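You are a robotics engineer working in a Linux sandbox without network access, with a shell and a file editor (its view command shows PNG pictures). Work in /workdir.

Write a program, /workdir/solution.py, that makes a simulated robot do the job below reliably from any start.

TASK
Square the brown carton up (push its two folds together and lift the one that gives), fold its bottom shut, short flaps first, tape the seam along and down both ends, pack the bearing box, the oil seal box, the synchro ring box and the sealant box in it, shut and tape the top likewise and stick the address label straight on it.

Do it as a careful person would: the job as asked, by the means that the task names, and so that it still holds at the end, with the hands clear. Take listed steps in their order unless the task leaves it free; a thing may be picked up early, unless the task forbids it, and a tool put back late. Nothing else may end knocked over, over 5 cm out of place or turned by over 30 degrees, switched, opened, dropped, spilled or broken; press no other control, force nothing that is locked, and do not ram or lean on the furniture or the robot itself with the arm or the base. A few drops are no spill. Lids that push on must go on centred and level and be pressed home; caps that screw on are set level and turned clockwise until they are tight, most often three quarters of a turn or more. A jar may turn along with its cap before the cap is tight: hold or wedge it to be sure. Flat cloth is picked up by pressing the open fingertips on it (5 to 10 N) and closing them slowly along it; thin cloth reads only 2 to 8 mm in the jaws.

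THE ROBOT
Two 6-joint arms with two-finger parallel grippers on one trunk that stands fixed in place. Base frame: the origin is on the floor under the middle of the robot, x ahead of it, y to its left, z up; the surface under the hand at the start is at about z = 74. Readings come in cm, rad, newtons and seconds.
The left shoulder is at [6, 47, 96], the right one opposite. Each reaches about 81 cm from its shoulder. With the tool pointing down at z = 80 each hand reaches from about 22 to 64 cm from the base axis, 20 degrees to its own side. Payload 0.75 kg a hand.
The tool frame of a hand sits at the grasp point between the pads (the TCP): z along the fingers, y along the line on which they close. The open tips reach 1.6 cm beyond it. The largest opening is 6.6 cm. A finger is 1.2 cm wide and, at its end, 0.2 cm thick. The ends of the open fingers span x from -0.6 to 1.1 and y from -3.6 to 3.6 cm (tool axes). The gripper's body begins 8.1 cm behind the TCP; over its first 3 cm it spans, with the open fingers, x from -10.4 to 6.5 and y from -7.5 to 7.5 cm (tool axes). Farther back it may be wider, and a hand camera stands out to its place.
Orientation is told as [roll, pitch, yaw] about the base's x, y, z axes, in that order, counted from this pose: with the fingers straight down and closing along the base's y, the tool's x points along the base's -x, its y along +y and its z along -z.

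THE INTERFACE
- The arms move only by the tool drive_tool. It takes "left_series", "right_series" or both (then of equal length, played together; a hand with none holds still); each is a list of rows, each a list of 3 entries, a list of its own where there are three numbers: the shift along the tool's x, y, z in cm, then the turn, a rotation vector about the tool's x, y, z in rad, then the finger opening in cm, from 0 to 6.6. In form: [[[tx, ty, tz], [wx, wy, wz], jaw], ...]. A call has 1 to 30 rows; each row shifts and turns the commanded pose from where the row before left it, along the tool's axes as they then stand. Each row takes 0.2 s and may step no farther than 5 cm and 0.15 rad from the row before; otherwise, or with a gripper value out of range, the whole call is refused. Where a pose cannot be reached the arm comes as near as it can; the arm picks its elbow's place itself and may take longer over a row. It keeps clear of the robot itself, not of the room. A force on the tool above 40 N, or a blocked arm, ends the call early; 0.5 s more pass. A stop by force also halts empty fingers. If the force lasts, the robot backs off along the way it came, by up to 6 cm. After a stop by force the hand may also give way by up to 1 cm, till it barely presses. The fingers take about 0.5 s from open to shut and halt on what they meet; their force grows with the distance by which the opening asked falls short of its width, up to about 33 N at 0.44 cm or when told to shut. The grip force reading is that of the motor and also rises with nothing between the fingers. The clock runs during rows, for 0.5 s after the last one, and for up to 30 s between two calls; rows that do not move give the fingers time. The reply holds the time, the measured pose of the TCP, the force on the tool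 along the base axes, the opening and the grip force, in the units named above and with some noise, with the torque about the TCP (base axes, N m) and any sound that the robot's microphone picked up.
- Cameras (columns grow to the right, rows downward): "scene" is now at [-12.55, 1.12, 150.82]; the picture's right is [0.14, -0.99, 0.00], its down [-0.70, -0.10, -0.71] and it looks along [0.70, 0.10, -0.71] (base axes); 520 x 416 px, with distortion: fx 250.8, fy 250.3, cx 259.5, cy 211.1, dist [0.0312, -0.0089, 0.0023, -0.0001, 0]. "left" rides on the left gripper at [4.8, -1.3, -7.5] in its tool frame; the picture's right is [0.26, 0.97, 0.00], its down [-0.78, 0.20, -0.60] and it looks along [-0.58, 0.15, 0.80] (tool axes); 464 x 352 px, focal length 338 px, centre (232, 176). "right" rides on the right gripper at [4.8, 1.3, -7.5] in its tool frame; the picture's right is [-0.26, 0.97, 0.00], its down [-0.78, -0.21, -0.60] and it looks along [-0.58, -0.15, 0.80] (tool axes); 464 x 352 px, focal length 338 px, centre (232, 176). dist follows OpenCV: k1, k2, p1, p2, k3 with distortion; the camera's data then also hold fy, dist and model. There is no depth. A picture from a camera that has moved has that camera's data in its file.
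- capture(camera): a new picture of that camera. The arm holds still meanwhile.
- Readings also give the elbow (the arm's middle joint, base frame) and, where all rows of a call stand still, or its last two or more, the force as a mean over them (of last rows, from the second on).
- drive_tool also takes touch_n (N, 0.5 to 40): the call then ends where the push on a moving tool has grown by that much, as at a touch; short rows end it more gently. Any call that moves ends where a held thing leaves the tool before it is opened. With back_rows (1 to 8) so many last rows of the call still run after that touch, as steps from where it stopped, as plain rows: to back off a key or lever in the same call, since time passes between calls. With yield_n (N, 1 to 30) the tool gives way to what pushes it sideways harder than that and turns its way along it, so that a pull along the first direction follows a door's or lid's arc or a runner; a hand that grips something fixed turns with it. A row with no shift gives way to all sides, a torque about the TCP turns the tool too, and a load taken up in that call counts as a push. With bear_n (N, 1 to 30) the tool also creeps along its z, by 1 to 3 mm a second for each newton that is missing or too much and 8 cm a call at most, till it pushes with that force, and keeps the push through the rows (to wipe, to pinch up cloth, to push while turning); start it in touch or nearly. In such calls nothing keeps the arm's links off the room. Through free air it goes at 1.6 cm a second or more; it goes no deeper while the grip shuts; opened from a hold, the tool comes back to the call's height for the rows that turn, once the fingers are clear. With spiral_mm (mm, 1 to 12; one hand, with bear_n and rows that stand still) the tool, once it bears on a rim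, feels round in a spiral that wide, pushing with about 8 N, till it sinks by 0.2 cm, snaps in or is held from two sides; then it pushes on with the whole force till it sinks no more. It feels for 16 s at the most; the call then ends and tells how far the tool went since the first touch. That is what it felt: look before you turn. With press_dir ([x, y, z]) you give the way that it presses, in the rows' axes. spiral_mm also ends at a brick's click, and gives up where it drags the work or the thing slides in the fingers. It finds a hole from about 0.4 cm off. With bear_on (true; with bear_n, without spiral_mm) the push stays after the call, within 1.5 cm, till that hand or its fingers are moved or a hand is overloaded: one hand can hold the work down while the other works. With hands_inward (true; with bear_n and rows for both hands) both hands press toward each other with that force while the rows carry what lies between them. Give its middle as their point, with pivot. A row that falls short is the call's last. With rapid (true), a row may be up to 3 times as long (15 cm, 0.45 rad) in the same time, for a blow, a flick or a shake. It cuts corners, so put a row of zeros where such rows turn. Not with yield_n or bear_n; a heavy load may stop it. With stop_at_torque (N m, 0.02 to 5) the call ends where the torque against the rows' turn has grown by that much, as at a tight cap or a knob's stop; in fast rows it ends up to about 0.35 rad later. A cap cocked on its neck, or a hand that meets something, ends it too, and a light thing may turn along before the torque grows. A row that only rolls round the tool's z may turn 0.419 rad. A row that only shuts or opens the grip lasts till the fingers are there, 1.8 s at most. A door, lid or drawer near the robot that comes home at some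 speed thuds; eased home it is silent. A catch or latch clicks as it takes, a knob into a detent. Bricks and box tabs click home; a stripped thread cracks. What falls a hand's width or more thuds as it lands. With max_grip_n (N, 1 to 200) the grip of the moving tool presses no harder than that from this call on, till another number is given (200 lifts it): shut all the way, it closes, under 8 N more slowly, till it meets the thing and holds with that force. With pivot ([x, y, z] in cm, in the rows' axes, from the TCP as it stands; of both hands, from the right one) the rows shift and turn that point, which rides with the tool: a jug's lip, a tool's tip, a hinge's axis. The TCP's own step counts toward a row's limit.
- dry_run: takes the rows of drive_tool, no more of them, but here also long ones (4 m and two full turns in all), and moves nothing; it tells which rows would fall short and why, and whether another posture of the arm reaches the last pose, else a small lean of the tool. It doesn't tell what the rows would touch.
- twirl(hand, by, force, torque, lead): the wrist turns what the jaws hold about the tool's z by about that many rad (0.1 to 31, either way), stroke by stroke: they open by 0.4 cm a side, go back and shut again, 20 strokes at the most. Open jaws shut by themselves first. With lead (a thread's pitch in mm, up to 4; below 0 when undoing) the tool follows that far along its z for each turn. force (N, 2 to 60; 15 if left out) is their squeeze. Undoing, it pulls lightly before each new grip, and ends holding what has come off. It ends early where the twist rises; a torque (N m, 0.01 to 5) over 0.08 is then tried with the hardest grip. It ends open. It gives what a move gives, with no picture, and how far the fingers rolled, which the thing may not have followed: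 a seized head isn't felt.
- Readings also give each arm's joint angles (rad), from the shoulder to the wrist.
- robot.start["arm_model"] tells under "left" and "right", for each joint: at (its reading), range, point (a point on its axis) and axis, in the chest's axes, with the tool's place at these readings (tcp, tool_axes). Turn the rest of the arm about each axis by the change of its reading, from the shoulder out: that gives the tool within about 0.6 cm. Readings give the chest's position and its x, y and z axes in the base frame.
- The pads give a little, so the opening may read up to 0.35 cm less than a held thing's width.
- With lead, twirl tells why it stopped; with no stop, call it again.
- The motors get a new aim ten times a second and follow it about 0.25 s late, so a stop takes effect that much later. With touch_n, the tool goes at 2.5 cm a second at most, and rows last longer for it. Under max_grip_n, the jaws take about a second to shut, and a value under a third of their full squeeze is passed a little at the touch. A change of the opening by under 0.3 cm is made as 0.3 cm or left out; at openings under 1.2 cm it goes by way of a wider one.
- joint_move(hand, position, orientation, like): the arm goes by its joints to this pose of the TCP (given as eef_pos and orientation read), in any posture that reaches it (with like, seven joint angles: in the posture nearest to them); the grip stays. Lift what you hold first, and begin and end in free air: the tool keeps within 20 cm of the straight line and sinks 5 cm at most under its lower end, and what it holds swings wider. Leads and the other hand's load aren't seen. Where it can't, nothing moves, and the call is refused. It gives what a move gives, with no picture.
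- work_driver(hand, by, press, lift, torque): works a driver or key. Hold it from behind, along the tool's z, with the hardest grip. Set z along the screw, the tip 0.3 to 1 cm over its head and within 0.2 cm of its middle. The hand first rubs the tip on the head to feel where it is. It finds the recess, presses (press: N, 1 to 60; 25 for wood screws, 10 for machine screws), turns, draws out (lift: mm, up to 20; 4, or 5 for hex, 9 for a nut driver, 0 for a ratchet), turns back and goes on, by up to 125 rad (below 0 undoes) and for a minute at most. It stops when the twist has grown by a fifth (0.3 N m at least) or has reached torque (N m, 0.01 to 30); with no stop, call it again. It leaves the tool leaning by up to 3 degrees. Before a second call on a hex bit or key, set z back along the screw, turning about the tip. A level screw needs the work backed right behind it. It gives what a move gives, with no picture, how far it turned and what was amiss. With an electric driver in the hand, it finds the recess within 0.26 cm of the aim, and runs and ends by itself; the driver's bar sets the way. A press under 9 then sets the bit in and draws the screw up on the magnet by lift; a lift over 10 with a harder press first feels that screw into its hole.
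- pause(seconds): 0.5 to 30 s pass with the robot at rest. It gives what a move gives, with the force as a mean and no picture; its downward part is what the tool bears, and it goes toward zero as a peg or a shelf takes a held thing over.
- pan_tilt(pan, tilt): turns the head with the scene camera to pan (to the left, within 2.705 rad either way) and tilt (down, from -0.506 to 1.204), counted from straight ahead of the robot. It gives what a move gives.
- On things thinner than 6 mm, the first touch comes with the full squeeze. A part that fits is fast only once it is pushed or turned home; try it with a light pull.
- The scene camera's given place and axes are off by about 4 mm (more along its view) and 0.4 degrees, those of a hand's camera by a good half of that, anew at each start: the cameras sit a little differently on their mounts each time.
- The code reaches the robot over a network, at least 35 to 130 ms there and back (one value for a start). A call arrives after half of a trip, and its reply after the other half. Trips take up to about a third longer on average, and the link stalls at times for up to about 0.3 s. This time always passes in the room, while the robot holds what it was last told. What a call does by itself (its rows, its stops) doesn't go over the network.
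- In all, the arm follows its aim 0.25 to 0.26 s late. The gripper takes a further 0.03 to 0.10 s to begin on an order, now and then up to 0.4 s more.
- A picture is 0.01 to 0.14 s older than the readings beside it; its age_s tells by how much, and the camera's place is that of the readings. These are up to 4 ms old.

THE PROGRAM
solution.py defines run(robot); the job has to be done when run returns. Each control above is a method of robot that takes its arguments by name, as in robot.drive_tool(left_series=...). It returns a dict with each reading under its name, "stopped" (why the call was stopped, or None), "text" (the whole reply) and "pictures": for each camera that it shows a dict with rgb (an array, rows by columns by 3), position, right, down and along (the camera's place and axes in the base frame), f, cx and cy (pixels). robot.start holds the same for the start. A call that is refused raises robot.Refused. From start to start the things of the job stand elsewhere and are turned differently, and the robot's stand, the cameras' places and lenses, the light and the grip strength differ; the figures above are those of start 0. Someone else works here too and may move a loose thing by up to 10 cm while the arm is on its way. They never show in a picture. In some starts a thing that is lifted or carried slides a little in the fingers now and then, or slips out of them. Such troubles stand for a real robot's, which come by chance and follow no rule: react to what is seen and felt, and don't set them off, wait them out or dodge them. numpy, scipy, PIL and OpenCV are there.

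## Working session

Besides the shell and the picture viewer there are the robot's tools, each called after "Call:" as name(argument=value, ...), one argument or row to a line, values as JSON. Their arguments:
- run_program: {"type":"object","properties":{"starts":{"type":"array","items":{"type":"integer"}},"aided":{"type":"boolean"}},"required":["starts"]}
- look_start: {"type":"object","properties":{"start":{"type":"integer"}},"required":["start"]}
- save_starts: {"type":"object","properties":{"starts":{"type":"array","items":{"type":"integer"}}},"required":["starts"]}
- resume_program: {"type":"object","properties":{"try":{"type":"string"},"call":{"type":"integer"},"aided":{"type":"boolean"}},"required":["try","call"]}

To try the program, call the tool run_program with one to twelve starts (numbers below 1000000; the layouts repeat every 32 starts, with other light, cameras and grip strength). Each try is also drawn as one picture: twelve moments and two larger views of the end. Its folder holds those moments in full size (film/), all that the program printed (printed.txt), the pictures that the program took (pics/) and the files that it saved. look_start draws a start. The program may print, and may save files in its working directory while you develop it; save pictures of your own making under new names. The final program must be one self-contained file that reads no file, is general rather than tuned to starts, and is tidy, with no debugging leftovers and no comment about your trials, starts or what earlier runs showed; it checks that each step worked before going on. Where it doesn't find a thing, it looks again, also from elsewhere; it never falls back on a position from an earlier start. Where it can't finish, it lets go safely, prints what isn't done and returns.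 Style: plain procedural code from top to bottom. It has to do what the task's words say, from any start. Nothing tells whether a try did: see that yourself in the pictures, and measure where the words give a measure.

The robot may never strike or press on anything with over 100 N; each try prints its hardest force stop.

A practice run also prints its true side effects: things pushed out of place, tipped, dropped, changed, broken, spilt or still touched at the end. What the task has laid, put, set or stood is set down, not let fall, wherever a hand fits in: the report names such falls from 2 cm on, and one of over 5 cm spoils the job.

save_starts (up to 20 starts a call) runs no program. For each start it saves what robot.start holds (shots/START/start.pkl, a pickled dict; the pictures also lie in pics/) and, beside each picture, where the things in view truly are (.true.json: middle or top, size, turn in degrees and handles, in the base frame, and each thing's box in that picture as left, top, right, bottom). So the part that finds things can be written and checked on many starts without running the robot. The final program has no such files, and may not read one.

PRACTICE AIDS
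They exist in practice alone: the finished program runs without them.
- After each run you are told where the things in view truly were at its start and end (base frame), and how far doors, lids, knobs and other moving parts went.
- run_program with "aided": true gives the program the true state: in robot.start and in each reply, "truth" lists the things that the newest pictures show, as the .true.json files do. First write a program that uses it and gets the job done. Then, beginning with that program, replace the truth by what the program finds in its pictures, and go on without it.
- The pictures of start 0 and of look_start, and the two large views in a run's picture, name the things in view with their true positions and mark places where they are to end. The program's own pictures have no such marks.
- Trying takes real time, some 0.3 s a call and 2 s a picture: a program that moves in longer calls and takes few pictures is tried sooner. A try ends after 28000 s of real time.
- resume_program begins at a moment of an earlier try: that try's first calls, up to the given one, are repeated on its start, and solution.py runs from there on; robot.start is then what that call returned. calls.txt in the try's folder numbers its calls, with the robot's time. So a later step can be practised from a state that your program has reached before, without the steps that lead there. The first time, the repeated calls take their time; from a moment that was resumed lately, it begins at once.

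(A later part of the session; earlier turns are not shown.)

```bash
cd /workdir; cat src/b_see.py
```

```text
# ---------------------------------------------------------------- pictures
# Things are found by fitting models of them, made of flat four-cornered faces, to the edges in a picture.

HEAD_PAN, HEAD_TILT = -0.1, 0.85
# A colour's bounds: weights for log(red / green) and log(green / blue), and the least weighted sum
COLOURS = {'red': ((1, -0.55, 0.25), (1, 0, 0.3)),
           'orange': ((0, 1, 0.6), (1, 0, 0.33)),
           'yellow': ((-1.8, 1, 0.2), (1, 0.1, 0.0)),
           'green': ((-1, 0, 0.12), (0, 1, -0.03)),
           'blue': ((0, -1, 0.16), (-1, 0, 0.05))}


def project(picture, points):
    d = (np.asarray(points) - picture['position']) @ np.array([picture[k] for k in ('right', 'down', 'along')]).T
    x, y = d[..., 0] / np.maximum(d[..., 2], 0.1), d[..., 1] / np.maximum(d[..., 2], 0.1)
    if 'dist' in picture:
        k1, k2, p1, p2, k3 = picture['dist']
        r2 = np.minimum(x * x + y * y, 3.0)
        s = 1 + r2 * (k1 + r2 * (k2 + r2 * k3))
        x, y = x * s + 2 * p1 * x * y + p2 * (r2 + 2 * x * x), y * s + p1 * (r2 + 2 * y * y) + 2 * p2 * x * y
    return np.stack([picture['cx'] + picture['f'] * x, picture['cy'] + picture.get('fy', picture['f']) * y], -1)


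def pixels_per_cm(picture, point):
    return picture['f'] / max(1.0, (point - picture['position']) @ picture['along'])


def sample(image, pixels):
    rows = pixels.astype(np.float32).reshape(-1, pixels.shape[-2], 2)
    return cv2.remap(image, rows, None, cv2.INTER_LINEAR).reshape(pixels.shape[:-1] + image.shape[2:])


def turn_head(pan):
    state['reply'] = state['robot'].pan_tilt(pan=pan, tilt=HEAD_TILT)


def remounted(picture, error):
    """The picture's data with its camera shifted and turned by a small error, given in the camera's axes."""
    axes = np.array([picture[k] for k in ('right', 'down', 'along')])
    right, down, along = Rotation.from_rotvec(error[3:]).as_matrix().T @ axes
    return dict(picture, position=picture['position'] + error[:3] @ axes, right=right, down=down, along=along)


def look(camera='scene'):
    """A new picture, with its colours and its edges. An edge is a vector at twice the angle of its normal."""
    picture = state['robot'].capture(camera=camera)['pictures'][camera]
    picture = remounted(picture, state['camera error'] * (camera == 'scene'))
    rgb = picture['rgb'] * np.float32(state['white balance'] if camera == 'scene' else 1)
    smooth = cv2.GaussianBlur(rgb, (0, 0), 0.7)
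    picture['hsv'] = cv2.cvtColor(smooth / 255, cv2.COLOR_RGB2HSV)
    picture['chroma'] = -np.diff(np.log(smooth + 6), axis=2)
    shades = cv2.transform(np.log(rgb + 12), np.float32([[0.33, 0.33, 0.33], [2, -2, 0], [1, 0.5, -1.5]]))
    shades = cv2.GaussianBlur(shades, (0, 0), 0.8)
    gx, gy = (cv2.Sobel(shades, -1, a, 1 - a, scale=1 / 8) for a in (1, 0))
    edges = np.dstack([(gx * gx - gy * gy).sum(2), 2 * (gx * gy).sum(2)])
    strength = np.hypot(edges[..., 0], edges[..., 1])
    edges /= (cv2.dilate(strength, np.ones((3, 3))) + 3 * np.median(strength[::3, ::3]))[..., None]
    picture['clear'] = np.ones(rgb.shape[:2], np.float32)
    if camera == 'scene':
        for hand in HANDS:
            centres, radii = arm_balls(hand, joints(hand))
            for centre, radius in zip(centres[0], radii):
                pixel = tuple(int(a) for a in np.clip(project(picture, centre), -999, 999))
                cv2.circle(picture['clear'], pixel, int(radius * pixels_per_cm(picture, centre) + 0.5), 0, -1)
        dark = (picture['hsv'][..., 1] < 0.2) & (picture['hsv'][..., 2] < 0.6)
        picture['clear'][cv2.dilate(dark.astype(np.uint8), np.ones((5, 5))) == 0] = 1
    picture['edges'] = {0: edges * picture['clear'][..., None]}
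    return picture


def coloured(picture, colour):
    """The mask of a colour. The rim of a green thing on wood looks yellow, and is left out."""
    first, second = (picture['chroma'] @ np.float32(bound[:2]) > bound[2] for bound in COLOURS[colour])
    rims = cv2.dilate(coloured(picture, 'green'), np.ones((5, 5))) if colour == 'yellow' else 0
    return (first & second & (rims == 0)).astype(np.uint8)


def whitish(picture):
    hsv = picture['hsv']
    return ((hsv[..., 1] < 0.25) & (hsv[..., 2] > 0.85 * np.percentile(hsv[::2, ::2, 2], 99))).astype(np.uint8)


def contours(mask):
    return [rim[:, 0] for rim in cv2.findContours(mask, cv2.RETR_EXTERNAL, cv2.CHAIN_APPROX_NONE)[0]]


def cuboid(middle, size):
    """The six faces of an upright box, its top last."""
    square = vec((-1, -1), (1, -1), (1, 1), (-1, 1))
    faces = [np.roll(np.c_[square, [side] * 4], axis, 1) for axis in (1, 2, 0) for side in (-1, 1)]
    return np.asarray(middle) + np.array(faces) * np.asarray(size) / 2


def line(p, q, count):
    """The outline of a straight edge."""
    return np.linspace(p, q, 2 * count + 1)[1::2], np.tile(np.subtract(q, p) / count, (count, 1))


def circle(middle, radius, count=24):
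    """The outline of a level circle."""
    angles = np.linspace(0, 2 * np.pi, count, endpoint=False)
    ring = np.stack([np.cos(angles), np.sin(angles), 0 * angles], 1) * radius
    return middle + ring, np.cross(UP, ring) * 2 * np.pi / count


def joined(outlines):
    return [np.concatenate(part) for part in zip(*outlines)]


def outline(faces, eye, step=1.0):
    """Points along the edges of faces that an eye sees, each with the piece of edge that it stands for."""
    starts, sides = faces.reshape(-1, 3), (np.roll(faces, -1, 1) - faces).reshape(-1, 3)
    _, once = np.unique(np.round(2 * starts + sides, 1) + 0.0, axis=0, return_index=True)
    starts, sides = starts[once], sides[once]
    counts = np.ceil(np.linalg.norm(sides, axis=1) / step).astype(int)
    index = np.repeat(np.arange(len(sides)), counts)
    pieces = sides[index] / counts[index, None]
    points = starts[index] + pieces * (np.arange(len(index)) - (np.cumsum(counts) - counts)[index] + 0.5)[:, None]
    rays = (eye - points) / np.linalg.norm(eye - points, axis=1, keepdims=True)
    a, b = faces[:, 1] - faces[:, 0], faces[:, 3] - faces[:, 0]
    into_face = np.linalg.inv(np.stack([a, b, np.cross(a, b)], 2))
    origin = (points - faces[:, :1]) @ into_face.transpose(0, 2, 1)
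    way = rays @ into_face.transpose(0, 2, 1)
    distance = -origin[..., 2] / np.where(np.abs(way[..., 2]) < 1e-9, 1e-9, way[..., 2])
    hit = origin[..., :2] + distance[..., None] * way[..., :2]
    seen = ~((distance > 0.2) & (np.abs(hit - 0.5).max(2) < 0.5)).any(0)
    return points[seen], pieces[seen]


def rigid(faces, step=1.0):
    return lambda eye: outline(faces, eye, step)


def agreement(picture, points, pieces, blur=0, shifts=np.zeros((1, 3))):
    """For each shift of an outline, how many pixels of it lie on edges; also how many pixels of it are in view."""
    blur = round(2 * blur) / 2 if blur > 0.6 else 0
    if blur not in picture['edges']:
        picture['edges'][blur] = cv2.GaussianBlur(picture['edges'][0], (0, 0), blur)
    pixels = project(picture, points)
    dx, dy = (project(picture, points + pieces) - pixels).T
    length = np.hypot(dx, dy) + 1e-6
    wanted = np.stack([dy * dy - dx * dx, -2 * dx * dy], 1) / length[:, None]
    found = sample(picture['edges'][blur], project(picture, points + shifts[:, None]))
    return found.reshape(len(shifts), -1) @ wanted.ravel(), length @ sample(picture['clear'], pixels) + 1e-6


def fit_place(picture, model, middle, yaw, reach, swing, step=1.0):
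    """Slide and turn a model, up to reach and swing from a guess, to where it fits the edges best.
    model(eye) gives its outline in its own axes. Returns the middle, the yaw and the share of outline found."""
    def search(middle, yaws, reach, step):
        steps = np.arange(-round(reach / step), round(reach / step) + 1) * step
        shifts = np.stack(np.meshgrid(steps, steps, [0.0]), -1).reshape(-1, 3)
        found = []
        for i, angle in enumerate(yaws):
            Q = turn(UP, angle)
            if i == 0 or step == first_step:
                points, pieces = model((picture['position'] - middle) @ Q)
            every = 2 if len(shifts) > 100 else 1
            on_edges, in_view = agreement(picture, middle + points[::every] @ Q.T, pieces[::every] @ Q.T,
                                          0.6 * step * pixels_per_cm(picture, middle), shifts)
            found.append((on_edges.max() / in_view, middle + shifts[on_edges.argmax()], angle))
        return sorted(found, key=lambda entry: -entry[0])

    first_step = step
    radius = np.linalg.norm(level(model(picture['position'] - middle)[0]), axis=1).max()
    count = np.ceil(swing * radius / (1.5 * step))
    results = []
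    for share, middle, yaw in search(middle, yaw + np.linspace(-swing, swing, int(2 * count + 1)), reach, step)[:3]:
        for step in first_step * vec(0.45, 0.25, 0.1):
            share, middle, yaw = search(middle, yaw + vec(0, -1.6, 1.6) * step / radius, 2 * step, step)[0]
        results.append((middle, yaw, share))
    return max(results, key=lambda result: result[2])


def fit_edges(picture, model, guess, spread, blurs):
    """The parameters, within about their spread of a guess, for which the outline model(parameters) lies best on
    the edges; also the share of it that is found."""
    def cost(x, blur):
        on_edges, in_view = agreement(picture, *model(guess + x * spread), blur)
        return 0.003 * x @ x - on_edges[0] / in_view

    x = np.zeros(len(guess))
    for blur in blurs:
        simplex = x + 0.7 * blur / blurs[0] * (np.eye(len(x) + 1)[:, 1:] - 0.3)
        fit = optimize.minimize(cost, x, (blur,), 'Nelder-Mead', options=dict(initial_simplex=simplex, maxfev=60, xatol=0.02))
        x = fit.x
    return guess + x * spread, -fit.fun


def fit_silhouette(picture, rim, corners, guess, spread):
    """The parameters for which the hull of corners(parameters) passes through the rim pixels, and by how many
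    pixels it misses them. Spread tells how far each parameter is likely to be from the guess."""
    def misses(parameters, tolerance):
        pixels = project(picture, corners(parameters))
        hull = pixels[cv2.convexHull(pixels.astype(np.float32), returnPoints=False)[:, 0]]
        sides = np.roll(hull, -1, 0) - hull
        normals = sides[:, ::-1] * (1, -1) / (np.linalg.norm(sides, axis=1, keepdims=True) + 1e-9)
        outside = (rim @ normals.T - (hull * normals).sum(1)).max(1) / tolerance
        return np.r_[tolerance * np.sign(outside) * np.sqrt(np.log1p(outside ** 2)), 3 * (parameters - guess) / spread]

    parameters = guess
    for tolerance in (30.0, 6.0, 1.5):
        fit = optimize.least_squares(misses, parameters, x_scale=spread, max_nfev=15, ftol=1e-3, args=(tolerance,))
        parameters = fit.x
    return parameters, np.median(np.abs(misses(parameters, 99.0)[:len(rim)]))


def patches(picture, mask, z, region, bridge, area):
    """The middles of a mask's patches of about an area, seen on a level plane within a region (x, y, reach).
    Gaps narrower than the bridge don't part a patch."""
    step = 0.3
    steps = np.arange(-region[2], region[2], step)
    grid = np.stack(np.broadcast_arrays(region[0] + steps[:, None], region[1] + steps, z), -1)
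    plan = (sample(mask.astype(np.float32), project(picture, grid)) > 0.5).astype(np.uint8)
    count, labels = cv2.connectedComponents(cv2.dilate(plan, np.ones((int(bridge / step) | 1,) * 2)))
    found = []
    for label in np.flatnonzero(np.bincount(labels[plan > 0], minlength=count) > 12):
        hull = cv2.moments(cv2.convexHull(np.argwhere((labels == label) & (plan > 0)).astype(np.float32)))
        if 0.25 * area < hull['m00'] * step ** 2 < 2.5 * area:
            found.append(grid[0, 0] + step * vec(hull['m10'], hull['m01'], 0) / hull['m00'])
    return found


def share_in(picture, mask, points):
    """The share of points, of those in view, that fall in a mask."""
    pixels = project(picture, points).reshape(-1, 2)
    clear = sample(picture['clear'], pixels)
    return sample(mask.astype(np.float32), pixels) @ clear / (clear.sum() + 1e-6)


def calibrate():
    """Find how the scene camera sits on its mount from where it sees the feet of the robot's own arms."""
    state['camera error'] = np.zeros(6)
    picture = look()
    base = np.array([(x, y, BASE_TOP) for x in range(2, 16) for y in range(-30, 30)])
    grey = np.median(sample(picture['rgb'], project(picture, base)), 0) / BASE_COLOUR
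    state['white balance'] = grey.mean() / grey
    steps = np.arange(-1.8, 1.8, 0.07)
    shifts = np.stack(np.meshgrid(steps, steps, [0.0]), -1).reshape(-1, 3)
    feet, seen = [], []
    for side in (1, -1):
        ends = np.insert(ARM_FOOT.reshape(-1, 2, 2) * (1, side), 2, BASE_TOP, axis=2)
        points, pieces = joined(line(p, q, 10) for p, q in ends)
        on_edges, in_view = agreement(picture, points, pieces, 1.0, shifts)
        if in_view > 40 and on_edges.max() > 0.25 * in_view:
            feet.append(points.mean(0))
            seen.append(project(picture, feet[-1] + shifts[on_edges.argmax()]))
    if feet:
        spread = vec(0.2, 0.2, 0.3, 0.004, 0.004, 0.004)
        state['camera error'] = optimize.least_squares(
            lambda error: np.r_[(project(remounted(picture, error), feet) - seen).ravel() / 0.35, error / spread],
            np.zeros(6), x_scale=spread).x


def seek(what, finder, free_hands=HANDS):
    """Look for a thing with the scene camera; failing that, take the free hands away and look from other sides."""
    for pan in (None, HEAD_PAN + 0.35, HEAD_PAN - 0.35, HEAD_PAN):
        if pan is not None:
            for hand in free_hands:
                park(hand)
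            turn_head(pan)
        found = finder(look())
        if found is not None:
            if pan not in (None, HEAD_PAN):
                turn_head(HEAD_PAN)
            return found
    raise Failed('%s is nowhere to be seen' % what)


# ---------------------------------------------------------------- seeing the carton
# state['carton'] tells where and how the carton is expected: the place on the table under its middle, its yaw, its
# attitude and its shape. The shape, in degrees, is the angle between the walls, the fold of each of the four upper
# flaps, and the fold of the lower ones.

FLAP_NAMES = ('right', 'far', 'left', 'near')
STANDING = np.eye(3)
LYING = np.array([[1.0, 0, 0], [0, 0, -1], [0, 1, 0]])
ON_END = np.array([[0.0, 0, -1], [0, 1, 0], [1, 0, 0]])


def carton_faces(carton):
    """The walls and flaps, each wall followed by its two flaps, around the carton's place and along its yaw."""
    a, b = (LENGTH + CARD) * heading(0), WIDTH * heading(np.radians(carton['walls'])) + vec(0, CARD, 0)
    corners = np.array([-a - b, a - b, a + b, b - a]) / 2
    faces = []
    for i, name in enumerate(FLAP_NAMES):
        p, q = corners[i], corners[(i + 1) % 4]
        along, height = unit(q - p), HEIGHT / 2 - CARD * (i % 2)
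        faces.append([p - height * UP, q - height * UP, q + height * UP, p + height * UP])
        for end, angle in ((1, np.radians(carton[name])), (-1, np.radians(carton['lower']))):
            hinge = np.array([p + 0.3 * along, q - 0.3 * along]) + end * (height + CARD / 2 * np.sin(angle)) * UP
            width = FLAP * (end * np.cos(angle) * UP + np.sin(angle) * vec(-along[1], along[0], 0))
            faces.append([hinge[0], hinge[1], hinge[1] + width, hinge[0] + width])
    faces = np.array(faces) @ carton['attitude'].T
    return faces + (0.1 - faces[..., 2].min()) * UP


def fit_carton(picture, carton, ranges, reach, swing):
    """Fit the carton's place and yaw, and those angles of its shape that have ranges to be sought in."""
    def merit(trial):
        faces = trial['place'] + carton_faces(trial) @ turn(UP, trial['yaw']).T
        on_edges, in_view = agreement(picture, *outline(faces, picture['position'], 1.5))
        return on_edges[0] - 0.2 * in_view

    for step in (1.0, 0.5):
        place, yaw, share = fit_place(picture, rigid(carton_faces(carton), 1.5), carton['place'], carton['yaw'],
                                      reach, swing, step)
        carton = dict(carton, place=place, yaw=yaw, share=share)
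        for name, (low, high) in ranges.items():
            angles = np.arange(low, high + 1, 3.0) if step == 1 else np.clip(carton[name] + vec(-3, -1.5, 0, 1.5, 3), low, high)
            carton = max((dict(carton, **{name: angle}) for angle in angles), key=merit)
        reach, swing = 1.0, 0.04
    return carton


def find_carton(picture, ranges, reach=11.0, swing=0.45):
    """The carton as expected, or moved by up to reach and swing; or None."""
    expected = state['carton']
    guesses = [expected]
    if 'walls' in ranges and expected['attitude'][2, 2] == 0:
        guesses += [dict(expected, walls=angle) for angle in np.arange(ranges['walls'][0] + 2, ranges['walls'][1], 16)
                    if abs(angle - expected['walls']) > 10]
    best = fit_carton(picture, expected, ranges, 2.0, 0.08)
    for guess in guesses:
        if best['share'] > 0.38 and guess is not expected:
            break
        best = max(best, fit_carton(picture, guess, ranges, reach, swing), key=lambda fit: fit['share'] + 0.02 * (fit is best))
    #D saw(best, ranges)
    return best if best['share'] > 0.27 else None


def note_carton(carton):
    state['carton'] = carton
    corners, Q = carton_faces(carton).reshape(-1, 3), turn(UP, carton['yaw'])
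    state['obstacles']['carton'] = (carton['place'] + Q @ (corners.max(0) + corners.min(0)) / 2, Q, np.ptp(corners, axis=0) + 1)


def expect_carton(**changes):
    note_carton(dict(state['carton'], **changes))


def see_carton(free_hands=(), **ranges):
    note_carton(seek('the carton', lambda picture: find_carton(picture, ranges), free_hands))


def confirm_carton():
    """Look once more before touching the carton, as someone may have moved it meanwhile."""
    before = state['carton']
    see_carton()
    if np.linalg.norm(state['carton']['place'] - before['place']) + 10 * abs(state['carton']['yaw'] - before['yaw']) > 1.5:
        raise Again('the carton has been moved')
    note_carton(before)


def confirm_attitude(before):
    """See that the carton has been turned as expected, and has not stayed as it was before."""
    picture = look()
    now, then = (fit_carton(picture, carton, {}, 11.0, 0.45) for carton in (state['carton'], before))
    #D print('attitude %.2f was %.2f' % (now['share'], then['share']))
    if then['share'] > max(now['share'], 0.27):
        note_carton(then)
        raise Again('the carton has slipped')


def carton_pose():
    """The middle of the carton's walls, and the level direction of its yaw."""
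    carton = state['carton']
    return carton['place'] + carton_faces(carton)[::3, :, 2].mean() * UP, heading(carton['yaw'])
```

```bash
cd /workdir; cat src/b_things.py src/g_label.py
```

```text
# ---------------------------------------------------------------- seeing the other things

# Each box's colour and size. A box that has been found is given by the middle of its top, its yaw, and its size
# as it lies; one that has slipped out of a hand, as state['fallen'] tells, may stand on its edge.
BOXES = {'bearing box': ('blue', (5.2, 5.2, 2.2)),
         'oil seal box': ('yellow', (5.5, 5.5, 2.0)),
         'synchro ring box': ('green', (5.6, 5.6, 3.0)),
         'sealant box': ('red', (11.5, 3.4, 2.8))}
BOARD = (20.0, 26.0, 0.9)
LABEL_LENGTH, LABEL_WIDTH, FEEDER = 11.4, 7.6, (11.8, 12.0, 7.5)
# The tape gun's frame has its origin in the roller, x from the handle toward the roller and z along the roller.
ROLLER_RADIUS, GUN_HALF_WIDTH = 1.2, 2.9
HANDLE = cuboid((-22.8, 3.3, 0), (13.4, 2.2, 3.1))
ROLL = vec(-10.7, 6.05, 0)


def find_box(picture, name, region, floor=TABLE + BOARD[2]):
    colour, (length, width, height) = BOXES[name]
    mask = coloured(picture, colour)
    with_print = mask | cv2.dilate(mask, np.ones((9, 9))) & (picture['hsv'][..., 1] < 0.18)
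    others = np.max([coloured(picture, other_colour) for other_colour, _ in BOXES.values() if other_colour != colour], 0) > mask
    found = []
    for size in [(length, width, height)] + [(length, height, width)] * (name in state['fallen']):
        for spot in patches(picture, mask, floor + size[2] / 2, region, 3.6, 45):
            spot = (patches(picture, with_print, spot[2], (*spot[:2], size[0] / 2 + 4), 3.6, 45) + [spot])[0]
            middle, yaw, share = fit_place(picture, rigid(cuboid(size[2] / 2 * UP, size)), level(spot) + floor * UP, 0.0, 0.3,
                                           np.pi / (4 if size[0] == size[1] else 2), 0.3)
            inside, around = (middle + outline(cuboid(size[2] / 2 * UP, np.add(size, margin)), picture['position'] - middle)[0]
                              @ turn(UP, yaw).T for margin in (-0.8, 4.0))
            wrong = share_in(picture, mask, around) + share_in(picture, others, inside)
            found.append((share + share_in(picture, with_print, inside) - 2 * wrong - 0.05 * size[2], middle + size[2] * UP, yaw, size))
    best = max(found, key=lambda entry: entry[0], default=(0,))
    #D if DBGV: print(name, [(round(f[0],2), f[1][:2].round(), f[3][2]) for f in found])
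    return best[1:] if best[0] > 0.23 else None


def find_gun(picture, region):
    """The roller's middle and the axes of the gun as it lies on the table, or None."""
    def model(eye):
        return joined((outline(HANDLE - ROLL, eye), circle(2.65 * UP, 5.35), circle(2.65 * UP, 3.6),
                       circle(2.65 * UP - ROLL, ROLLER_RADIUS, 8)))

    red, orange = coloured(picture, 'red'), coloured(picture, 'orange')
    for hub in patches(picture, red, TABLE + 5.5, region, 0, 40):
        if share_in(picture, orange, circle(hub, 4.5)[0]) > 0.5:
            middle, yaw, share = fit_place(picture, model, level(hub) + (TABLE + GUN_HALF_WIDTH) * UP, 0.0, 2.0, 0.9, 0.7)
            G = turn(UP, yaw)
            #D if DBGV: print('gun', share, share_in(picture, red, middle + (0.8 * HANDLE[-1] + 0.2 * HANDLE[-1].mean(0) - ROLL) @ G.T))
            if share > 0.25:
                return middle - G @ ROLL, G
    return None


def grip_on_gun(hold):
    """The hand's pose in the gun's frame. A hold is the TCP's distance from the roller, and how far the handle at
    the TCP and the roller lie beyond the TCP along the fingers."""
    swing = np.arcsin(np.clip((hold[2] - hold[1]) / hold[0], -0.9, 0.9))
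    return vec(-hold[0], 3.3, hold[1]), (turn((0, 1, 0), swing) @ POINTING_DOWN).T


def held_gun(hold):
    """The roller's middle and the gun's axes for a hold, as the right hand stands."""
    (p, R), (grip, axes) = measured('right'), grip_on_gun(hold)
    G = R @ axes.T
    return p - G @ grip, G


def see_handle(hold):
    """The hold on the gun as the hand's camera sees it, or None."""
    picture = look('right')
    p, R = measured('right')
    front = np.array([(x, 3.3 + y * side, z) for x in (-24.5, -16.1) for side in (-1, 1) for y, z in ((0.8, 1.55), (1.1, 1.2), (1.1, -1.2))])

    def corners(trial):
        grip, axes = grip_on_gun(trial)
        return p + trial[4] * R[:, 1] + (front - grip) @ (R @ turn(UP, trial[3]) @ axes.T).T

    red = cv2.morphologyEx(coloured(picture, 'red') & (picture['hsv'][..., 1] > 0.55), cv2.MORPH_OPEN, np.ones((9, 9)))
    rim = max((rim for rim in contours(red) if rim[:, 1].min() < 3), key=len, default=[])
    if len(rim) < 300:
        return None
    found, miss = fit_silhouette(picture, rim[rim.min(1) > 3][::4], corners, np.r_[hold, 0, 0], vec(1, 1, 3, 0.1, 0.2))
    #D print('   handle', found.round(2), 'miss %.1f' % miss)
    return found[:3] if miss < 3 else None


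def see_held_gun(hold):
    """The hold on the gun as the scene camera sees it, edge on, and the share of its outline that is found."""
    picture = look()
    roller, G = held_gun(hold)
    edges = [outline(HANDLE, (picture['position'] - roller) @ G), line((0.8, -0.9, -2.4), (0.8, -0.9, 2.4), 8)]
    for side in (-2.4, 2.4):
        edges += [line((0, -1.2, side), (-6, 1, side), 8), line((-7, 2, side), (-13, 1, side), 8)]
    points, pieces = joined(edges)

    def model(trial):
        roller, G = held_gun(trial)
        return roller + points @ G.T, pieces @ G.T

    return max((fit_edges(picture, model, hold + vec(0, 0, aside), vec(0.8, 0.8, 1.5), (2.5, 1.0)) for aside in (-2.5, 0, 2.5)),
               key=lambda fit: fit[1])


def see_box_closely(hand, name, top, yaw, size, reach):
    """The middle of a box's top and its yaw as a hand's camera sees it from close by, or None."""
    picture = look(hand)
    body = cuboid(-size[2] / 2 * UP, size)[-2:].reshape(-1, 3)
    corners = lambda place, margin=0.0: place[:3] + (body + margin * level(np.sign(body))) @ turn(UP, place[3]).T
    filled = lambda pixels: cv2.fillConvexPoly(np.zeros(picture['clear'].shape, np.uint8), cv2.convexHull(pixels.astype(np.int32)), 1)
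    place = np.r_[top, yaw]
    for _ in range(2):
        mask = coloured(picture, BOXES[name][0]) & filled(project(picture, corners(place, reach)))
        mask = cv2.morphologyEx(mask, cv2.MORPH_OPEN, np.ones((5, 5)))
        if mask.sum() < 3 * pixels_per_cm(picture, top) ** 2:
            return None
        hull = filled(cv2.findNonZero(mask))
        rim = contours(hull)[0][::4]
        rim = rim[(cv2.dilate(mask, np.ones((5, 5)))[rim[:, 1], rim[:, 0]] > 0) & (np.minimum(rim, mask.shape[::-1] - rim).min(1) > 3)]
        place, miss = fit_silhouette(picture, rim, corners, np.r_[place[:2], top[2], yaw], vec(2, 2, 0.5, 0.3))
    #D print('   close miss %.1f fill %.2f' % (miss, hull.sum() / filled(project(picture, corners(place))).sum()))
    whole = hull.sum() > 0.5 * filled(project(picture, corners(place))).sum()
    return (place[:3], place[3]) if whole and miss < 4 and abs(place[2] - top[2]) < 3 else None


def find_label(picture, z, region, yaw=0.0):
    """The middle of the label, lying level at a height, and the direction of its length; or None."""
    white, face = whitish(picture), cuboid((0, 0, 0), (LABEL_LENGTH, LABEL_WIDTH, 0))[-1:]
    found = []
    for spot in patches(picture, white, z, region, 1.2, 86):
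        middle, angle, share = fit_place(picture, rigid(face, 0.7), spot, yaw, 2.0, 0.7, 0.5)
        inside, around = (middle + outline(face * scale, picture['position'])[0] @ turn(UP, angle).T for scale in (0.85, 1.3))
        found.append((share + share_in(picture, white, inside) - 2 * share_in(picture, white, around), middle, heading(angle)))
    best = max(found, key=lambda entry: entry[0], default=(0,))
    #D if DBGV: print('label', [(round(f[0],2), f[1][:2].round()) for f in found])
    return best[1:] if best[0] > 0.7 else None


def see_held_label(hand, along):
    """The middle of the label, which droops from a hand, and the bearing of its length; or None."""
    picture = look()
    arch = np.array([(s * LABEL_LENGTH, side * LABEL_WIDTH / 2, -2.6 * s * s) for s in np.linspace(-0.5, 0.5, 4) for side in (-1, 1)])
    middle = tip(hand) + 4 * along - 1.2 * UP
    near = cv2.circle(np.zeros(picture['clear'].shape, np.uint8), tuple(int(a) for a in project(picture, middle)),
                      int(8.5 * pixels_per_cm(picture, middle)), 1, -1)
    white = cv2.morphologyEx(whitish(picture) & near, cv2.MORPH_CLOSE, np.ones((3, 3)))
    rim = max(contours(white), key=len, default=[])
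    if len(rim) < 45:
        return None
    found, miss = fit_silhouette(picture, rim, lambda pose: pose[:3] + Rotation.from_euler('ZYX', pose[3:]).apply(arch),
                                 np.r_[middle, bearing(along), 0.35, 0], vec(6, 6, 0.7, 0.9, 0.2, 0.3))
    #D print('   held label', found[:3].round(1), np.degrees(found[3:]).round(0), 'miss %.1f' % miss)
    return (found[:3], found[3]) if miss < 2 else None


def see_gun(free_hands=HANDS):
    roller, G = state['gun'] = seek('the tape gun', lambda picture: find_gun(picture, (50, -48, 30)), free_hands)
    state['obstacles']['gun'] = (roller + G @ vec(-7.4, 5.1, 0), G, (17.2, 12.6, 2 * GUN_HALF_WIDTH))
    state['obstacles']['handle'] = (roller + G @ HANDLE.mean((0, 1)), G, np.ptp(HANDLE, axis=(0, 1)))


def see_label():
    middle, along = state['label'] = seek('the label', lambda picture: find_label(picture, TABLE + FEEDER[2], (63, 6, 28)))
    state['obstacles']['feeder'] = (middle + 2.6 * along - FEEDER[2] / 2 * UP, turn(UP, bearing(along)), FEEDER)


def loose_box(picture, name):
    """A box on the board or on the table, or None."""
    found = find_box(picture, name, (44, 6, 38))
    if found and 'board' in state['obstacles'] and plan_distance(found[0], 'board') > 1:
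        found = find_box(picture, name, (*found[0][:2], 10), TABLE)
    inside = found and np.abs((found[0] - state['carton']['place']) @ turn(UP, state['carton']['yaw']))[:2] < (12, 8.5)
    return None if found is None or inside.all() else found


def see_box(name):
    return seek('the ' + name, lambda picture: loose_box(picture, name))


def see_board():
    """Find the board, and the boxes as long as they lie on it."""
    picture = look()
    if state['packed']:
        middle = state['obstacles']['board'][0]
    else:
        for name in BOXES:
            top, yaw, size = loose_box(picture, name) or see_box(name)
            state['obstacles'][name] = (top - size[2] / 2 * UP, turn(UP, yaw), size)
        middle = np.mean([state['obstacles'][name][0] for name in BOXES], 0)
    model = rigid(cuboid(BOARD[2] / 2 * UP, BOARD)[-1:])
    middle, yaw, share = fit_place(picture, model, level(middle) + TABLE * UP, 0.0, 3.0, np.pi / 2)
    state['obstacles']['board'] = (middle + 2 * UP, turn(UP, yaw), BOARD[:2] + (4.0,))
    #D print('board', middle, np.degrees(yaw).round(), 'share %.2f' % share, true_of('order board'))


def survey():
    """Take the arms out of view and find the carton, the gun and the label."""
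    for hand in HANDS:
        park(hand)
    turn_head(HEAD_PAN)
    calibrate()
    state['carton'] = dict.fromkeys(FLAP_NAMES + ('lower',), 0.0)
    state['carton'].update(walls=2.0, attitude=LYING, place=vec(43, -22, TABLE), yaw=-1.5)
    note_carton(seek('the carton', lambda picture: find_carton(picture, {}, 20.0, 0.75)))
    see_gun()
    see_label()
    #D print('gun', state['obstacles']['gun'][0], 'label', state['label'][0])


# ---------------------------------------------------------------- the label
# The label is pinched at its near end. A grip tells how far askew the fingers come, how far aside from the middle
# they pinch, and how the hand is rolled.

LABEL_GRIPS = {'left': ((-0.2, 0), (0.1, 0), (-0.5, 0), (-0.8, 0), (-0.55, 1.0), (-0.85, 1.5)),
               'right': ((0.9, -0.5), (1.1, -1.0), (1.3, -1.3))}
LOOK_BACK = 2.5
NEAREST_X = 34.8


def pinch_point(end, f, skew, aside, _):
    return end + (1.75 - 0.45 * abs(skew)) * f + aside * np.cross(UP, f)


def fetching(grip):
    """Poses that come up to the label's free end, pinch it and peel it up off the feeder."""
    middle, along = state['label']
    R = tilted(turn(UP, grip[0]) @ along, 1.25, grip[2])
    pinch = pinch_point(middle - LABEL_LENGTH / 2 * along, along, *grip) + 0.35 * UP
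    return [tip_at(pinch - back * unit(level(R[:, 2])) + ahead * along + up * UP, R)
            for back, ahead, up in ((6, -1, 0), (3, 0, 0), (0, 0, 0), (0, 0.6, 1.9), (0, 1.3, 4.3), (0, 1.8, 7.2), (0, 1.8, 13))]


def laying(end, f, grip):
    """Poses that hold the label level, a little short of its place, then set its far end on and lay it down."""
    def holding(ahead, up, tilt):
        R = tilted(f, tilt, grip[2])
        return tip_at(pinch_point(end, f, *grip) + ahead * f + up * UP, turn(np.sign(R[2, 1]) * R[:, 1], grip[0]) @ R)

    free = LABEL_LENGTH - 1.5
    return [holding(-LOOK_BACK, 8.3, 1.55)] + [holding(free * (1 - np.cos(a)), 0.4 + free * np.sin(a), 1.0)
                                      for a in (0.95, 0.75, 0.6, 0.45, 0.3, 0.15, 0.0)]


def label_end():
    """Where the label's near end goes on the carton, and the way along it."""
    middle, f = carton_pose()
    return middle + (HEIGHT / 2 + CARD) * UP - LABEL_LENGTH / 2 * f, f


def way_with_label():
    """The hand, grip and wrist postures, for fetching and laying, that keep farthest from the joints' limits, from a
    straight wrist and from the carton; first of all, by how much."""
    ways = []
    for hand in HANDS:
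        for grip in ((*place, roll) for place in LABEL_GRIPS[hand] for roll in (-np.pi / 2, np.pi / 2)):
            fetch, lay = ([comfort(hand, poses, flip) for flip in (False, True)] for poses in (fetching(grip), laying(*label_end(), grip)))
            q = np.array([joints_for(hand, *pose) for pose in fetching(grip)])
            room = min(0.1 + 0.06 * clearance(hand, q, ['carton']).min(), 0.7 * q[:6, 4].min() - 0.12, 0.2)
            awkward = 0.06 * abs(grip[0] + 0.2) + 0.03 * (SIDE[hand] * grip[2] > 0)
            ways += [(min(fetch[a] - 0.04, lay[b], room) - awkward + 0.02 * (a == b), hand, grip, a, b)
                     for a in (False, True) for b in (False, True)]
    #D print('label way', max(ways))
    return max(ways)


def draw_carton_nearer(by):
    """Hook the right fingers behind the shut carton and draw it away from the feeder."""
    middle, f = carton_pose()
    behind = lambda out, up: tip_at(middle + (LENGTH / 2 + 1 + out) * f + (HEIGHT / 2 + up) * UP, tilted(f, 0.15), OPEN)
    travel('right', behind(2, 5))
    confirm_carton()
    steer('right', [behind(2, 2), behind(2, -2.5)])
    steer('right', [behind(-share * by, -2.5) for share in (0.2, 0.6, 1.0)], 4)
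    move(right=[behind(1.5 - by, -2), behind(1.5 - by, 7)])
    expect_carton(place=state['carton']['place'] - by * f)
    park('right')
    see_carton(HANDS)


def take_label(hand, grip, flip):
    """Pinch the label and peel it off. Fingers that don't shut have the feeder's lip between them too, and draw back."""
    before = state['label'][0]
    poses = fetching(grip)
    travel(hand, poses[0] + (3.0,), flip)
    see_label()
    need(np.linalg.norm(state['label'][0] - before) < 1.5, 'the label has been moved')
    if np.linalg.norm(measured(hand)[0] - poses[0][0]) > 5:
        travel(hand, poses[0], flip)
    steer(hand, poses[:3] + poses[2:3])
    set_jaw(hand, 0)
    for _ in range(3):
        if gap(hand) > 0.22:
            #D print('lip in the fingers', gap(hand))
            set_jaw(hand, 1.4)
            poses = [(p - 0.55 * state['label'][1], R) for p, R in poses]
            steer(hand, poses[2:3] * 2, 4)
            set_jaw(hand, 0)
    #D print('pinched', gap(hand), tip(hand), true_of('address label')); mark()
    steer(hand, poses[3:], 4)
    #D print('off', tip(hand), true_of('address label')); mark()


def aim_label(hand, grip, flip):
    """Hold the label over the carton and straighten it by sight; returns the poses that lay it down."""
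    end, along = label_end()
    travel(hand, laying(end, along, grip)[0], flip)
    for looks in range(3):
        steer(hand, laying(end, along, grip)[:1] * 2)
        see_carton()
        middle, f = carton_pose()
        seen = see_held_label(hand, along) or see_held_label(hand, along)
        need(seen or looks, 'the label is not in the hand')
        if seen is None:
            break
        askew = wrap(bearing(f) - seen[1], np.pi)
        #D print('over', tip(hand), true_of('address label'), true_line()); mark()
        end = middle + (HEIGHT / 2 + CARD) * UP + level(end - LOOK_BACK * along - seen[0]) @ turn(UP, askew).T
        along = turn(UP, askew) @ along
        if abs(askew) < 0.05:
            break
    return laying(end, along, grip)


def put_label_on():
    """Lay the label along the seam with one hand, and hold it down with the other while the fingers peel off."""
    see_carton(HANDS)
    see_label()
    if way_with_label()[0] < 0 and state['carton']['place'][0] > NEAREST_X + 1.5:
        draw_carton_nearer(min(state['carton']['place'][0] - NEAREST_X, 6))
    _, hand, grip, fetch_flip, lay_flip = way_with_label()
    take_label(hand, grip, fetch_flip)
    poses = aim_label(hand, grip, lay_flip)
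    steer(hand, poses[1:3])
    steer(hand, poses[3:-2], 4)
    p, R = poses[-1]
    steer(hand, [(p + (feel_table(hand, (p, R), (2.0, 1.3)) + 1.2) * UP, R)] * 2, 4)
    #D print('down', tip(hand), true_of('address label')); mark()
    (middle, f), helper = carton_pose(), other(hand)
    axes = tilted(unit(np.cross(UP, f) - f), 0.6) if helper == 'right' else tilted(-np.cross(UP, f), 0.9)
    pressing = lambda up: tip_at(middle + (HEIGHT / 2 + CARD + up) * UP, axes, 0.0)
    travel(helper, pressing(6))
    steer(helper, [pressing(4), pressing(2)])
    move(4, **{helper: pressing(-2)})
    set_jaw(hand, 1.5)
    back = unit(level(R[:, 2]))
    move(3, **{hand: shifted(hand, 0.6 * UP - 6 * back)})
    move(**{hand: shifted(hand, 6 * UP - 3 * back)})
    move(**{helper: pressing(6)})
    #D print('out', true_of('address label'), true_line()); mark()


def press_label():
    """Press the label on all along, and see that it lies straight."""
    for hand in HANDS:
        park(hand)
    see_carton(HANDS)
    middle, f = carton_pose()
    top = middle + (HEIGHT / 2 + CARD) * UP
    centre, along = seek('the label', lambda picture: find_label(picture, top[2], (*top[:2], 14), bearing(f)))
    R = tilted(along, 0.0)
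    travel('right', tip_at(centre + 6 * UP, R, 5.5))
    for s in (4.8, 1.6, -1.6, -4.8):
        steer('right', [tip_at(centre + s * along + 2.5 * UP, R)])
        move(6, right=[tip_at(centre + s * along + z * UP, R) for z in (-1.5, 3)])
    move(right=shifted('right', 6 * UP))
    park('right')
    #D print('label', centre - top, np.degrees(bearing(along) - bearing(f)).round(1), true_of('address label'), true_line())
    if abs(wrap(bearing(along) - bearing(f), np.pi)) > 0.15:
        raise Failed('the label is askew')
```

```bash
cd /workdir; cat src/c_open.py
```

```text
# ---------------------------------------------------------------- the work place

NEIGHBOURS = ('board', 'feeder', 'gun', 'handle')
WORK_Y, WORK_YAW = -11.0, 0.06
BOARD_SHIFT = 3.9


def free_place(packing=False):
    """Where the carton stands clear of its neighbours, with room for the tape gun behind it: as near as may be to
    where both hands reach it well or, for packing, farther to the right."""
    wanted = 1.5 * free_place()[1] - 4.5 if packing else WORK_Y
    places = np.array([(np.interp(y, (-16, WORK_Y), (39, 41.2)), y, TABLE)
                       for y in wanted + vec(*sorted(np.arange(-20, 20, 0.5), key=abs))])
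    rim = np.array([(x, y, 0) for x in np.arange(-12, 13, 2) for y in (-8, 0, 8)] + [(17.5, y, 0) for y in (-2, 2.5)])
    room = plan_distance(places[:, None] + rim, *NEIGHBOURS).min(1)
    return places[np.minimum(room, 2.0).argmax()]


def slide_board(shift):
    """Slide the board with the left fingertips, set on it between the boxes."""
    middle = level(state['obstacles']['board'][0]) + (TABLE + BOARD[2]) * UP
    spots = middle + np.array([(x, y, 0) for x in np.arange(-4, 4.1, 0.5) for y in np.arange(-3, 8.1, 0.5)])
    spot = spots[(np.minimum(plan_distance(spots, *BOXES), 3.0) - 0.3 * np.abs(spots - middle) @ (1, 0.1, 0)).argmax()]
    p, R = tip_at(spot, tilted(unit(level(spot - SHOULDER['left'])), 0.1))
    travel('left', (p + 8 * UP, R, 0.0))
    p = p + feel_table('left', (p, R), (5.0, 3.0, 1.5)) * UP
    press_down('left', 2.2)
    start = level(measured('left')[0]) + p[2] * UP
    steer('left', [(start + share * shift, R) for share in (0.4, 0.7, 0.9, 1, 1)], 4, [UP])
    #D rep('board slid from %s' % start, 'left')
    restart('left', measured('left'))
    move(left=shifted('left', 9 * UP))
    park('left')
    see_board()


def make_way():
    """Keep the board in its place. Where it takes up the work place, slide it aside, by less than would put it out of place."""
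    see_board()
    home, axes, _ = state.setdefault('board home', state['obstacles']['board'])
    aside = BOARD_SHIFT * (home[1] - np.abs(axes[1, :2]) @ BOARD[:2] / 2 < WORK_Y + 6)
    for _ in range(3):
        off = state['obstacles']['board'][0] - home
        if aside and off[1] < aside - 1.2 or np.linalg.norm(off) > BOARD_SHIFT + 0.5:
            slide_board(vec(0, aside, 0) - off)
    #D print('work place', free_place())


# ---------------------------------------------------------------- squaring the carton up
# The tube lies on a long wall. A is the fold at its left end, u points from A along that wall, and the
# short walls stand at the wall angle; the other fold, C, is the upper right corner.

HOOK = 5.0


def tube_pose(aside=0.0):
    """A point of fold A, so far aside from its middle; also u and the wall angle."""
    carton = state['carton']
    u, angle = heading(carton['yaw']), np.radians(carton['walls'])
    return carton['place'] - (LENGTH + WIDTH * np.cos(angle)) / 2 * u + aside * np.cross(UP, u), u, angle


def tube_corner(A, u, angle):
    return A + (LENGTH + WIDTH * np.cos(angle)) * u + (CARD + WIDTH * np.sin(angle)) * UP


def expect_tube(shift, degrees):
    A, u, _ = tube_pose()
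    expect_carton(place=level(A + tube_corner(A, u, np.radians(degrees))) / 2 + shift * u + TABLE * UP, walls=degrees)


def backstop(point, u, tilt=0.33):
    """The left hand, shut, with the front edge of its tips over a point; it leans aside where its reach needs that."""
    poses = [tip_at(point - 0.6 * u, turn(u, lean) @ tilted(u, tilt + lean / 5), 0.0) for lean in np.arange(0, 0.5, 0.05)]
    return next((pose for pose in poses if slack('left', *pose[:2]) > 0.05), poses[-1])


def hook(point, u, tilt=0.3, finger=1):
    """The right hand, open along the tube, with its outer (1) or inner (-1) fingertip at a point."""
    R = frame(-UP * np.cos(tilt) - u * np.sin(tilt), -u)
    return tip_at(point + finger * HOOK / 2 * R[:, 1], R, HOOK)


def best_room():
    """The shift and turn of the flat carton, and the line to push along, that leave both hands most room at the folds.
    An arm is firm enough only close to its shoulder, or where the push points nearly at it. The tube's near end must
    not face the right shoulder, as that hand takes it from there."""
    middle, span = state['carton']['place'], LENGTH + WIDTH
    shifts = np.array([(x, y, 0) for x in np.arange(-14, 13.0) for y in np.arange(-14, 15.0)])
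    from_shoulder = lambda hand, points: np.linalg.norm(level(points - SHOULDER[hand]), axis=1)
    ways = []
    for swing in 0.11 * np.arange(-3, 6):
        u, v, _ = turn(UP, state['carton']['yaw'] + swing).T
        rim = shifts[:, None] + [middle + a * span * u + b * 12.6 * v for a in np.linspace(-0.5, 0.5, 9) for b in np.linspace(-1, 1, 7)]
        free = np.min([plan_distance(rim, *NEIGHBOURS).min(1) + 0.5, rim[..., 0].min(1) - 18.5, 70 - rim[..., 0].max(1),
                       rim[..., 0].mean(1) - 35], 0)
        for aside in (0.0, -3.5, 3.5):
            fold = middle + shifts - span / 2 * u + aside * v
            giving = np.abs((fold - SHOULDER['left']) @ v) * from_shoulder('left', fold) / 750
            room = np.min([free, 3.9 - giving, 59.5 - from_shoulder('left', fold - 7 * u - 4 * v),
                           0.4 * (47 - from_shoulder('right', fold + span * u)),
                           plan_distance(fold - 2 * u, *NEIGHBOURS), plan_distance(fold + (span + 5) * u, 'gun', 'handle')], 0)
            effort = 0.03 * np.linalg.norm(shifts, axis=1) + 0.4 * (shifts.any(1) | (swing != 0)) + 0.4 * abs(swing) + 0.03 * abs(aside)
            merit = np.minimum(room, min(2.0, -9 * (bearing(u) + 0.9))) - effort
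            ways.append((merit.max(), swing, aside, merit.argmax()))
    _, swing, aside, index = max(ways)
    #D print('room %.1f (%.1f as it lies)' % (max(ways)[0], max(w[0] for w in ways[9:12])), shifts[index][:2], 'swing', round(swing, 2), 'aside', aside)
    return shifts[index], swing, aside


def make_room():
    """Slide the flat carton, with the right fingertips on it, to where it is best opened; returns the line to push along.
    It follows their turn only while it slides, so a short slide makes a detour."""
    for _ in range(3):
        shift, swing, aside = best_room()
        if np.linalg.norm(shift) < 1.1 and swing == 0:
            break
        middle, u = state['carton']['place'], tube_pose()[1]
        p, R = tip_at(middle + 2.5 * u + 1.2 * UP, frame(-UP, -u))
        R = max((turn(UP, angle) @ R for angle in (0, np.pi / 2, -np.pi / 2)), key=lambda R: slack('right', p, R))
        travel('right', (p + 6 * UP, R, OPEN))
        p = p + (feel_table('right', (p, R)) - 0.6) * UP
        path = [shift + 2.5 * (turn(UP, swing) @ u - u)]
        if np.linalg.norm(shift) < 18 * abs(swing):
            nearer, farther = min(shift[0], 0) - 4.5, max(shift[0], 0) + 4.5
            path.insert(0, vec(nearer if middle[0] + nearer > 34 else farther, shift[1] / 2, 0))
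        path[-1] = path[-1] + 1.2 * unit(path[-1] - sum(path[:-1]))
        move(4, right=[(p + step, turn(UP, swing * (i + 1) / len(path)) @ R) for i, step in enumerate(path)])
        #D brief('dragged by %s %.0f' % (shift, np.degrees(swing)), 'right'); rep('', 'right')
        restart('right', measured('right'))
        move(right=shifted('right', 8 * UP))
        expect_carton(place=middle + shift, yaw=bearing(u) + swing)
        see_carton(HANDS)
    return aside


def hook_tip():
    return tip('right') - HOOK / 2 * measured('right')[1][:, 1]


def squeeze(C, u, height):
    """Push the folds together, with the edge of each fingertip as high as its crease, and lift the right fold.
    The left arm, which gives way round its shoulder, leans against the push. Tells whether the walls have parted,
    which brings the folds closer."""
    up = height + 0.3
    for _ in range(6):
        move(5, right=[hook(C + out * u + up * UP, u) for out in (2.2, -0.9)])
        miss = (hook_tip() - C)[2] - height
        #D print('   touch', ((hook_tip() - C) @ u).round(2), ((hook_tip() - C)[2]).round(2))
        if abs(miss) < 0.09:
            break
        up -= 0.85 * miss
    spans, backing, resting = [], tip('left'), state['goal']['left']
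    around = np.cross(UP, backing - SHOULDER['left']) / 62
    for lift, push, brace in ((0.0, 3.5, 2.5), (1.0, 5.0, 4.2), (2.5, 5.0, 4.2), (4.5, 5.0, 4.2), (7.8, 4.5, 3.5)):
        poses = dict(left=(resting[0] + min(brace * abs(around @ u), 3.8) * np.sign(around @ u) * around, resting[1]),
                     right=hook(C + ((hook_tip() - C) @ u - push) * u + (up + lift) * UP, u))
        if move(3, **poses):
            move(3, **poses)
        spans.append(np.linalg.norm(hook_tip() - tip('left')))
        #D brief('  lift %.1f span %.2f left %.1f/%.1f' % (lift, spans[-1], (tip('left') - backing) @ u, (tip('left') - backing) @ np.cross(UP, u)))
        if spans[0] < LENGTH + WIDTH - 2 or spans[0] - spans[-1] > 1 + 0.3 * lift or (backing - tip('left')) @ u > 3:
            return False
    return spans[-2] - spans[-1] > 0.35


def pry(A, aside, height, tilt):
    """Bear down with the left hand behind fold A, and squeeze the flat carton with the right at a height."""
    _, u, _ = tube_pose()
    C = level(tube_corner(*tube_pose(aside))) + TABLE * UP
    C = C + feel_table('right', hook(C + 1.5 * u, u)) * UP
    move(6, left=backstop(A - 0.35 * UP, u, tilt))
    press_down('left', 1.3)
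    if squeeze(C, u, height):
        return True
    for hand in HANDS:
        restart(hand, measured(hand))
    move(6, left=[shifted('left', 1.5 * UP - 0.5 * u), shifted('left', 8 * UP - 2 * u)],
         right=[shifted('right', 0.8 * UP + 1.5 * u), shifted('right', 8 * UP + 2 * u)])
    return False


def raise_tube(A, u, degrees):
    """Swing the walls on past upright, the left hand backing fold A and shoving the tube clear of the board."""
    shove = max(s for s in np.arange(0, 13.0) if s == 0 or slack('left', *backstop(A + (s + 2.4) * u, u, 0.5)[:2]) > 0.03)
    #D print('shove', shove)
    for least, push, share in ((42, 3, 0), (55, 1.5, 0), (58, 1, 0.5), (64, 0.5, 1), (77, 0.5, 1), (90, 0.5, 1), (102, 0.5, 1)):
        angle, fold = np.radians(max(least, degrees)), A + shove * share * u
        high = least > 50
        on_wall = fold + 2.5 * high * (np.cos(angle) * u + np.sin(angle) * UP) + 0.6 * u
        poses = dict(left=backstop(on_wall, u, np.interp(least, (42, 55, 77), (0.33, 0.55, 0.85))),
                     right=hook(tube_corner(level(fold) + TABLE * UP, u, angle) - push * u - 0.6 * UP, u))
        if move(6, **poses):
            move(4, **poses)
        correct('right', [u], 0.5)
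        correct('left', [] if high else [UP], 0.5)
        #D brief('raise %.0f' % least, *HANDS)
    expect_tube((tip('left') - tube_pose()[0]) @ u + 1.2, 105)
    see_carton(walls=(2, 135))
    need(state['carton']['walls'] > 90, 'the carton does not rise')


def crease_tube(aside):
    """Press the tube over to its stop, so that it springs back square."""
    A, u, angle = tube_pose(aside)
    on_top = lambda a, depth, tilt=-0.12: hook(tube_corner(A, u, a) - (HOOK + 0.3) * u + (CARD - depth) * UP, u, tilt, -1)
    move(4, right=on_top(angle + 0.1, 0.8, 0.15))
    #D brief('pressed', *HANDS)
    withdraw('left', *(up * UP - back * u for up, back in ((3.5, 4), (15, 16), (24, 24))))
    move(6, right=[on_top(a, 0.8) for a in np.linspace(angle + 0.1, np.radians(130), 4)[1:]])
    for degrees in (133, 136, 139, 142):
        height = tip('right')[2]
        stopped = move(6, right=on_top(np.radians(degrees), 0.8))
        #D brief('over %d' % degrees, 'right')
        if stopped or height - tip('right')[2] < 0.2 and degrees > 133:
            break
    move(6, right=[on_top(a, d) for a, d in zip(np.radians([130, 120, 110, 100, 92]), (0.6, 0.5, 0.3, 0, -0.5))])
    move(8, right=shifted('right', 7 * UP))
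    #D brief('free')
    expect_tube(3.0, 86)


def square_up():
    for height, tilt in ((0.83, 0.3), (0.74, 0.36), (0.92, 0.27), (0.8, 0.42), (0.66, 0.3)):
        see_carton(HANDS, walls=(2, 110))
        flat = state['carton']['walls'] < 12
        aside = make_room() if flat else 0.0
        A, u, angle = tube_pose(aside)
        C = tube_corner(A, u, angle)
        travel('left', backstop(A - 0.9 * u + 6 * UP, u, tilt))
        travel('right', hook(C + 1.5 * u + 5 * UP, u))
        confirm_carton()
        A = A - 0.6 * u + feel_table('left', backstop(A - 0.9 * u, u, tilt)) * UP
        if not flat:
            steer('right', [hook(C + 1.5 * u - depth * UP, u) for depth in (0.0, 0.8)])
        if not flat or pry(A, aside, height, tilt):
            break
        for hand in HANDS:
            park(hand)
    else:
        raise Again('the folds do not part')
    raise_tube(A + (tip('left') - A) @ u * u + 0.6 * u, u, np.degrees(angle))
    crease_tube(aside)
    see_carton(HANDS, walls=(2, 110))
    need(state['carton']['walls'] > 70, 'the carton springs back')
```

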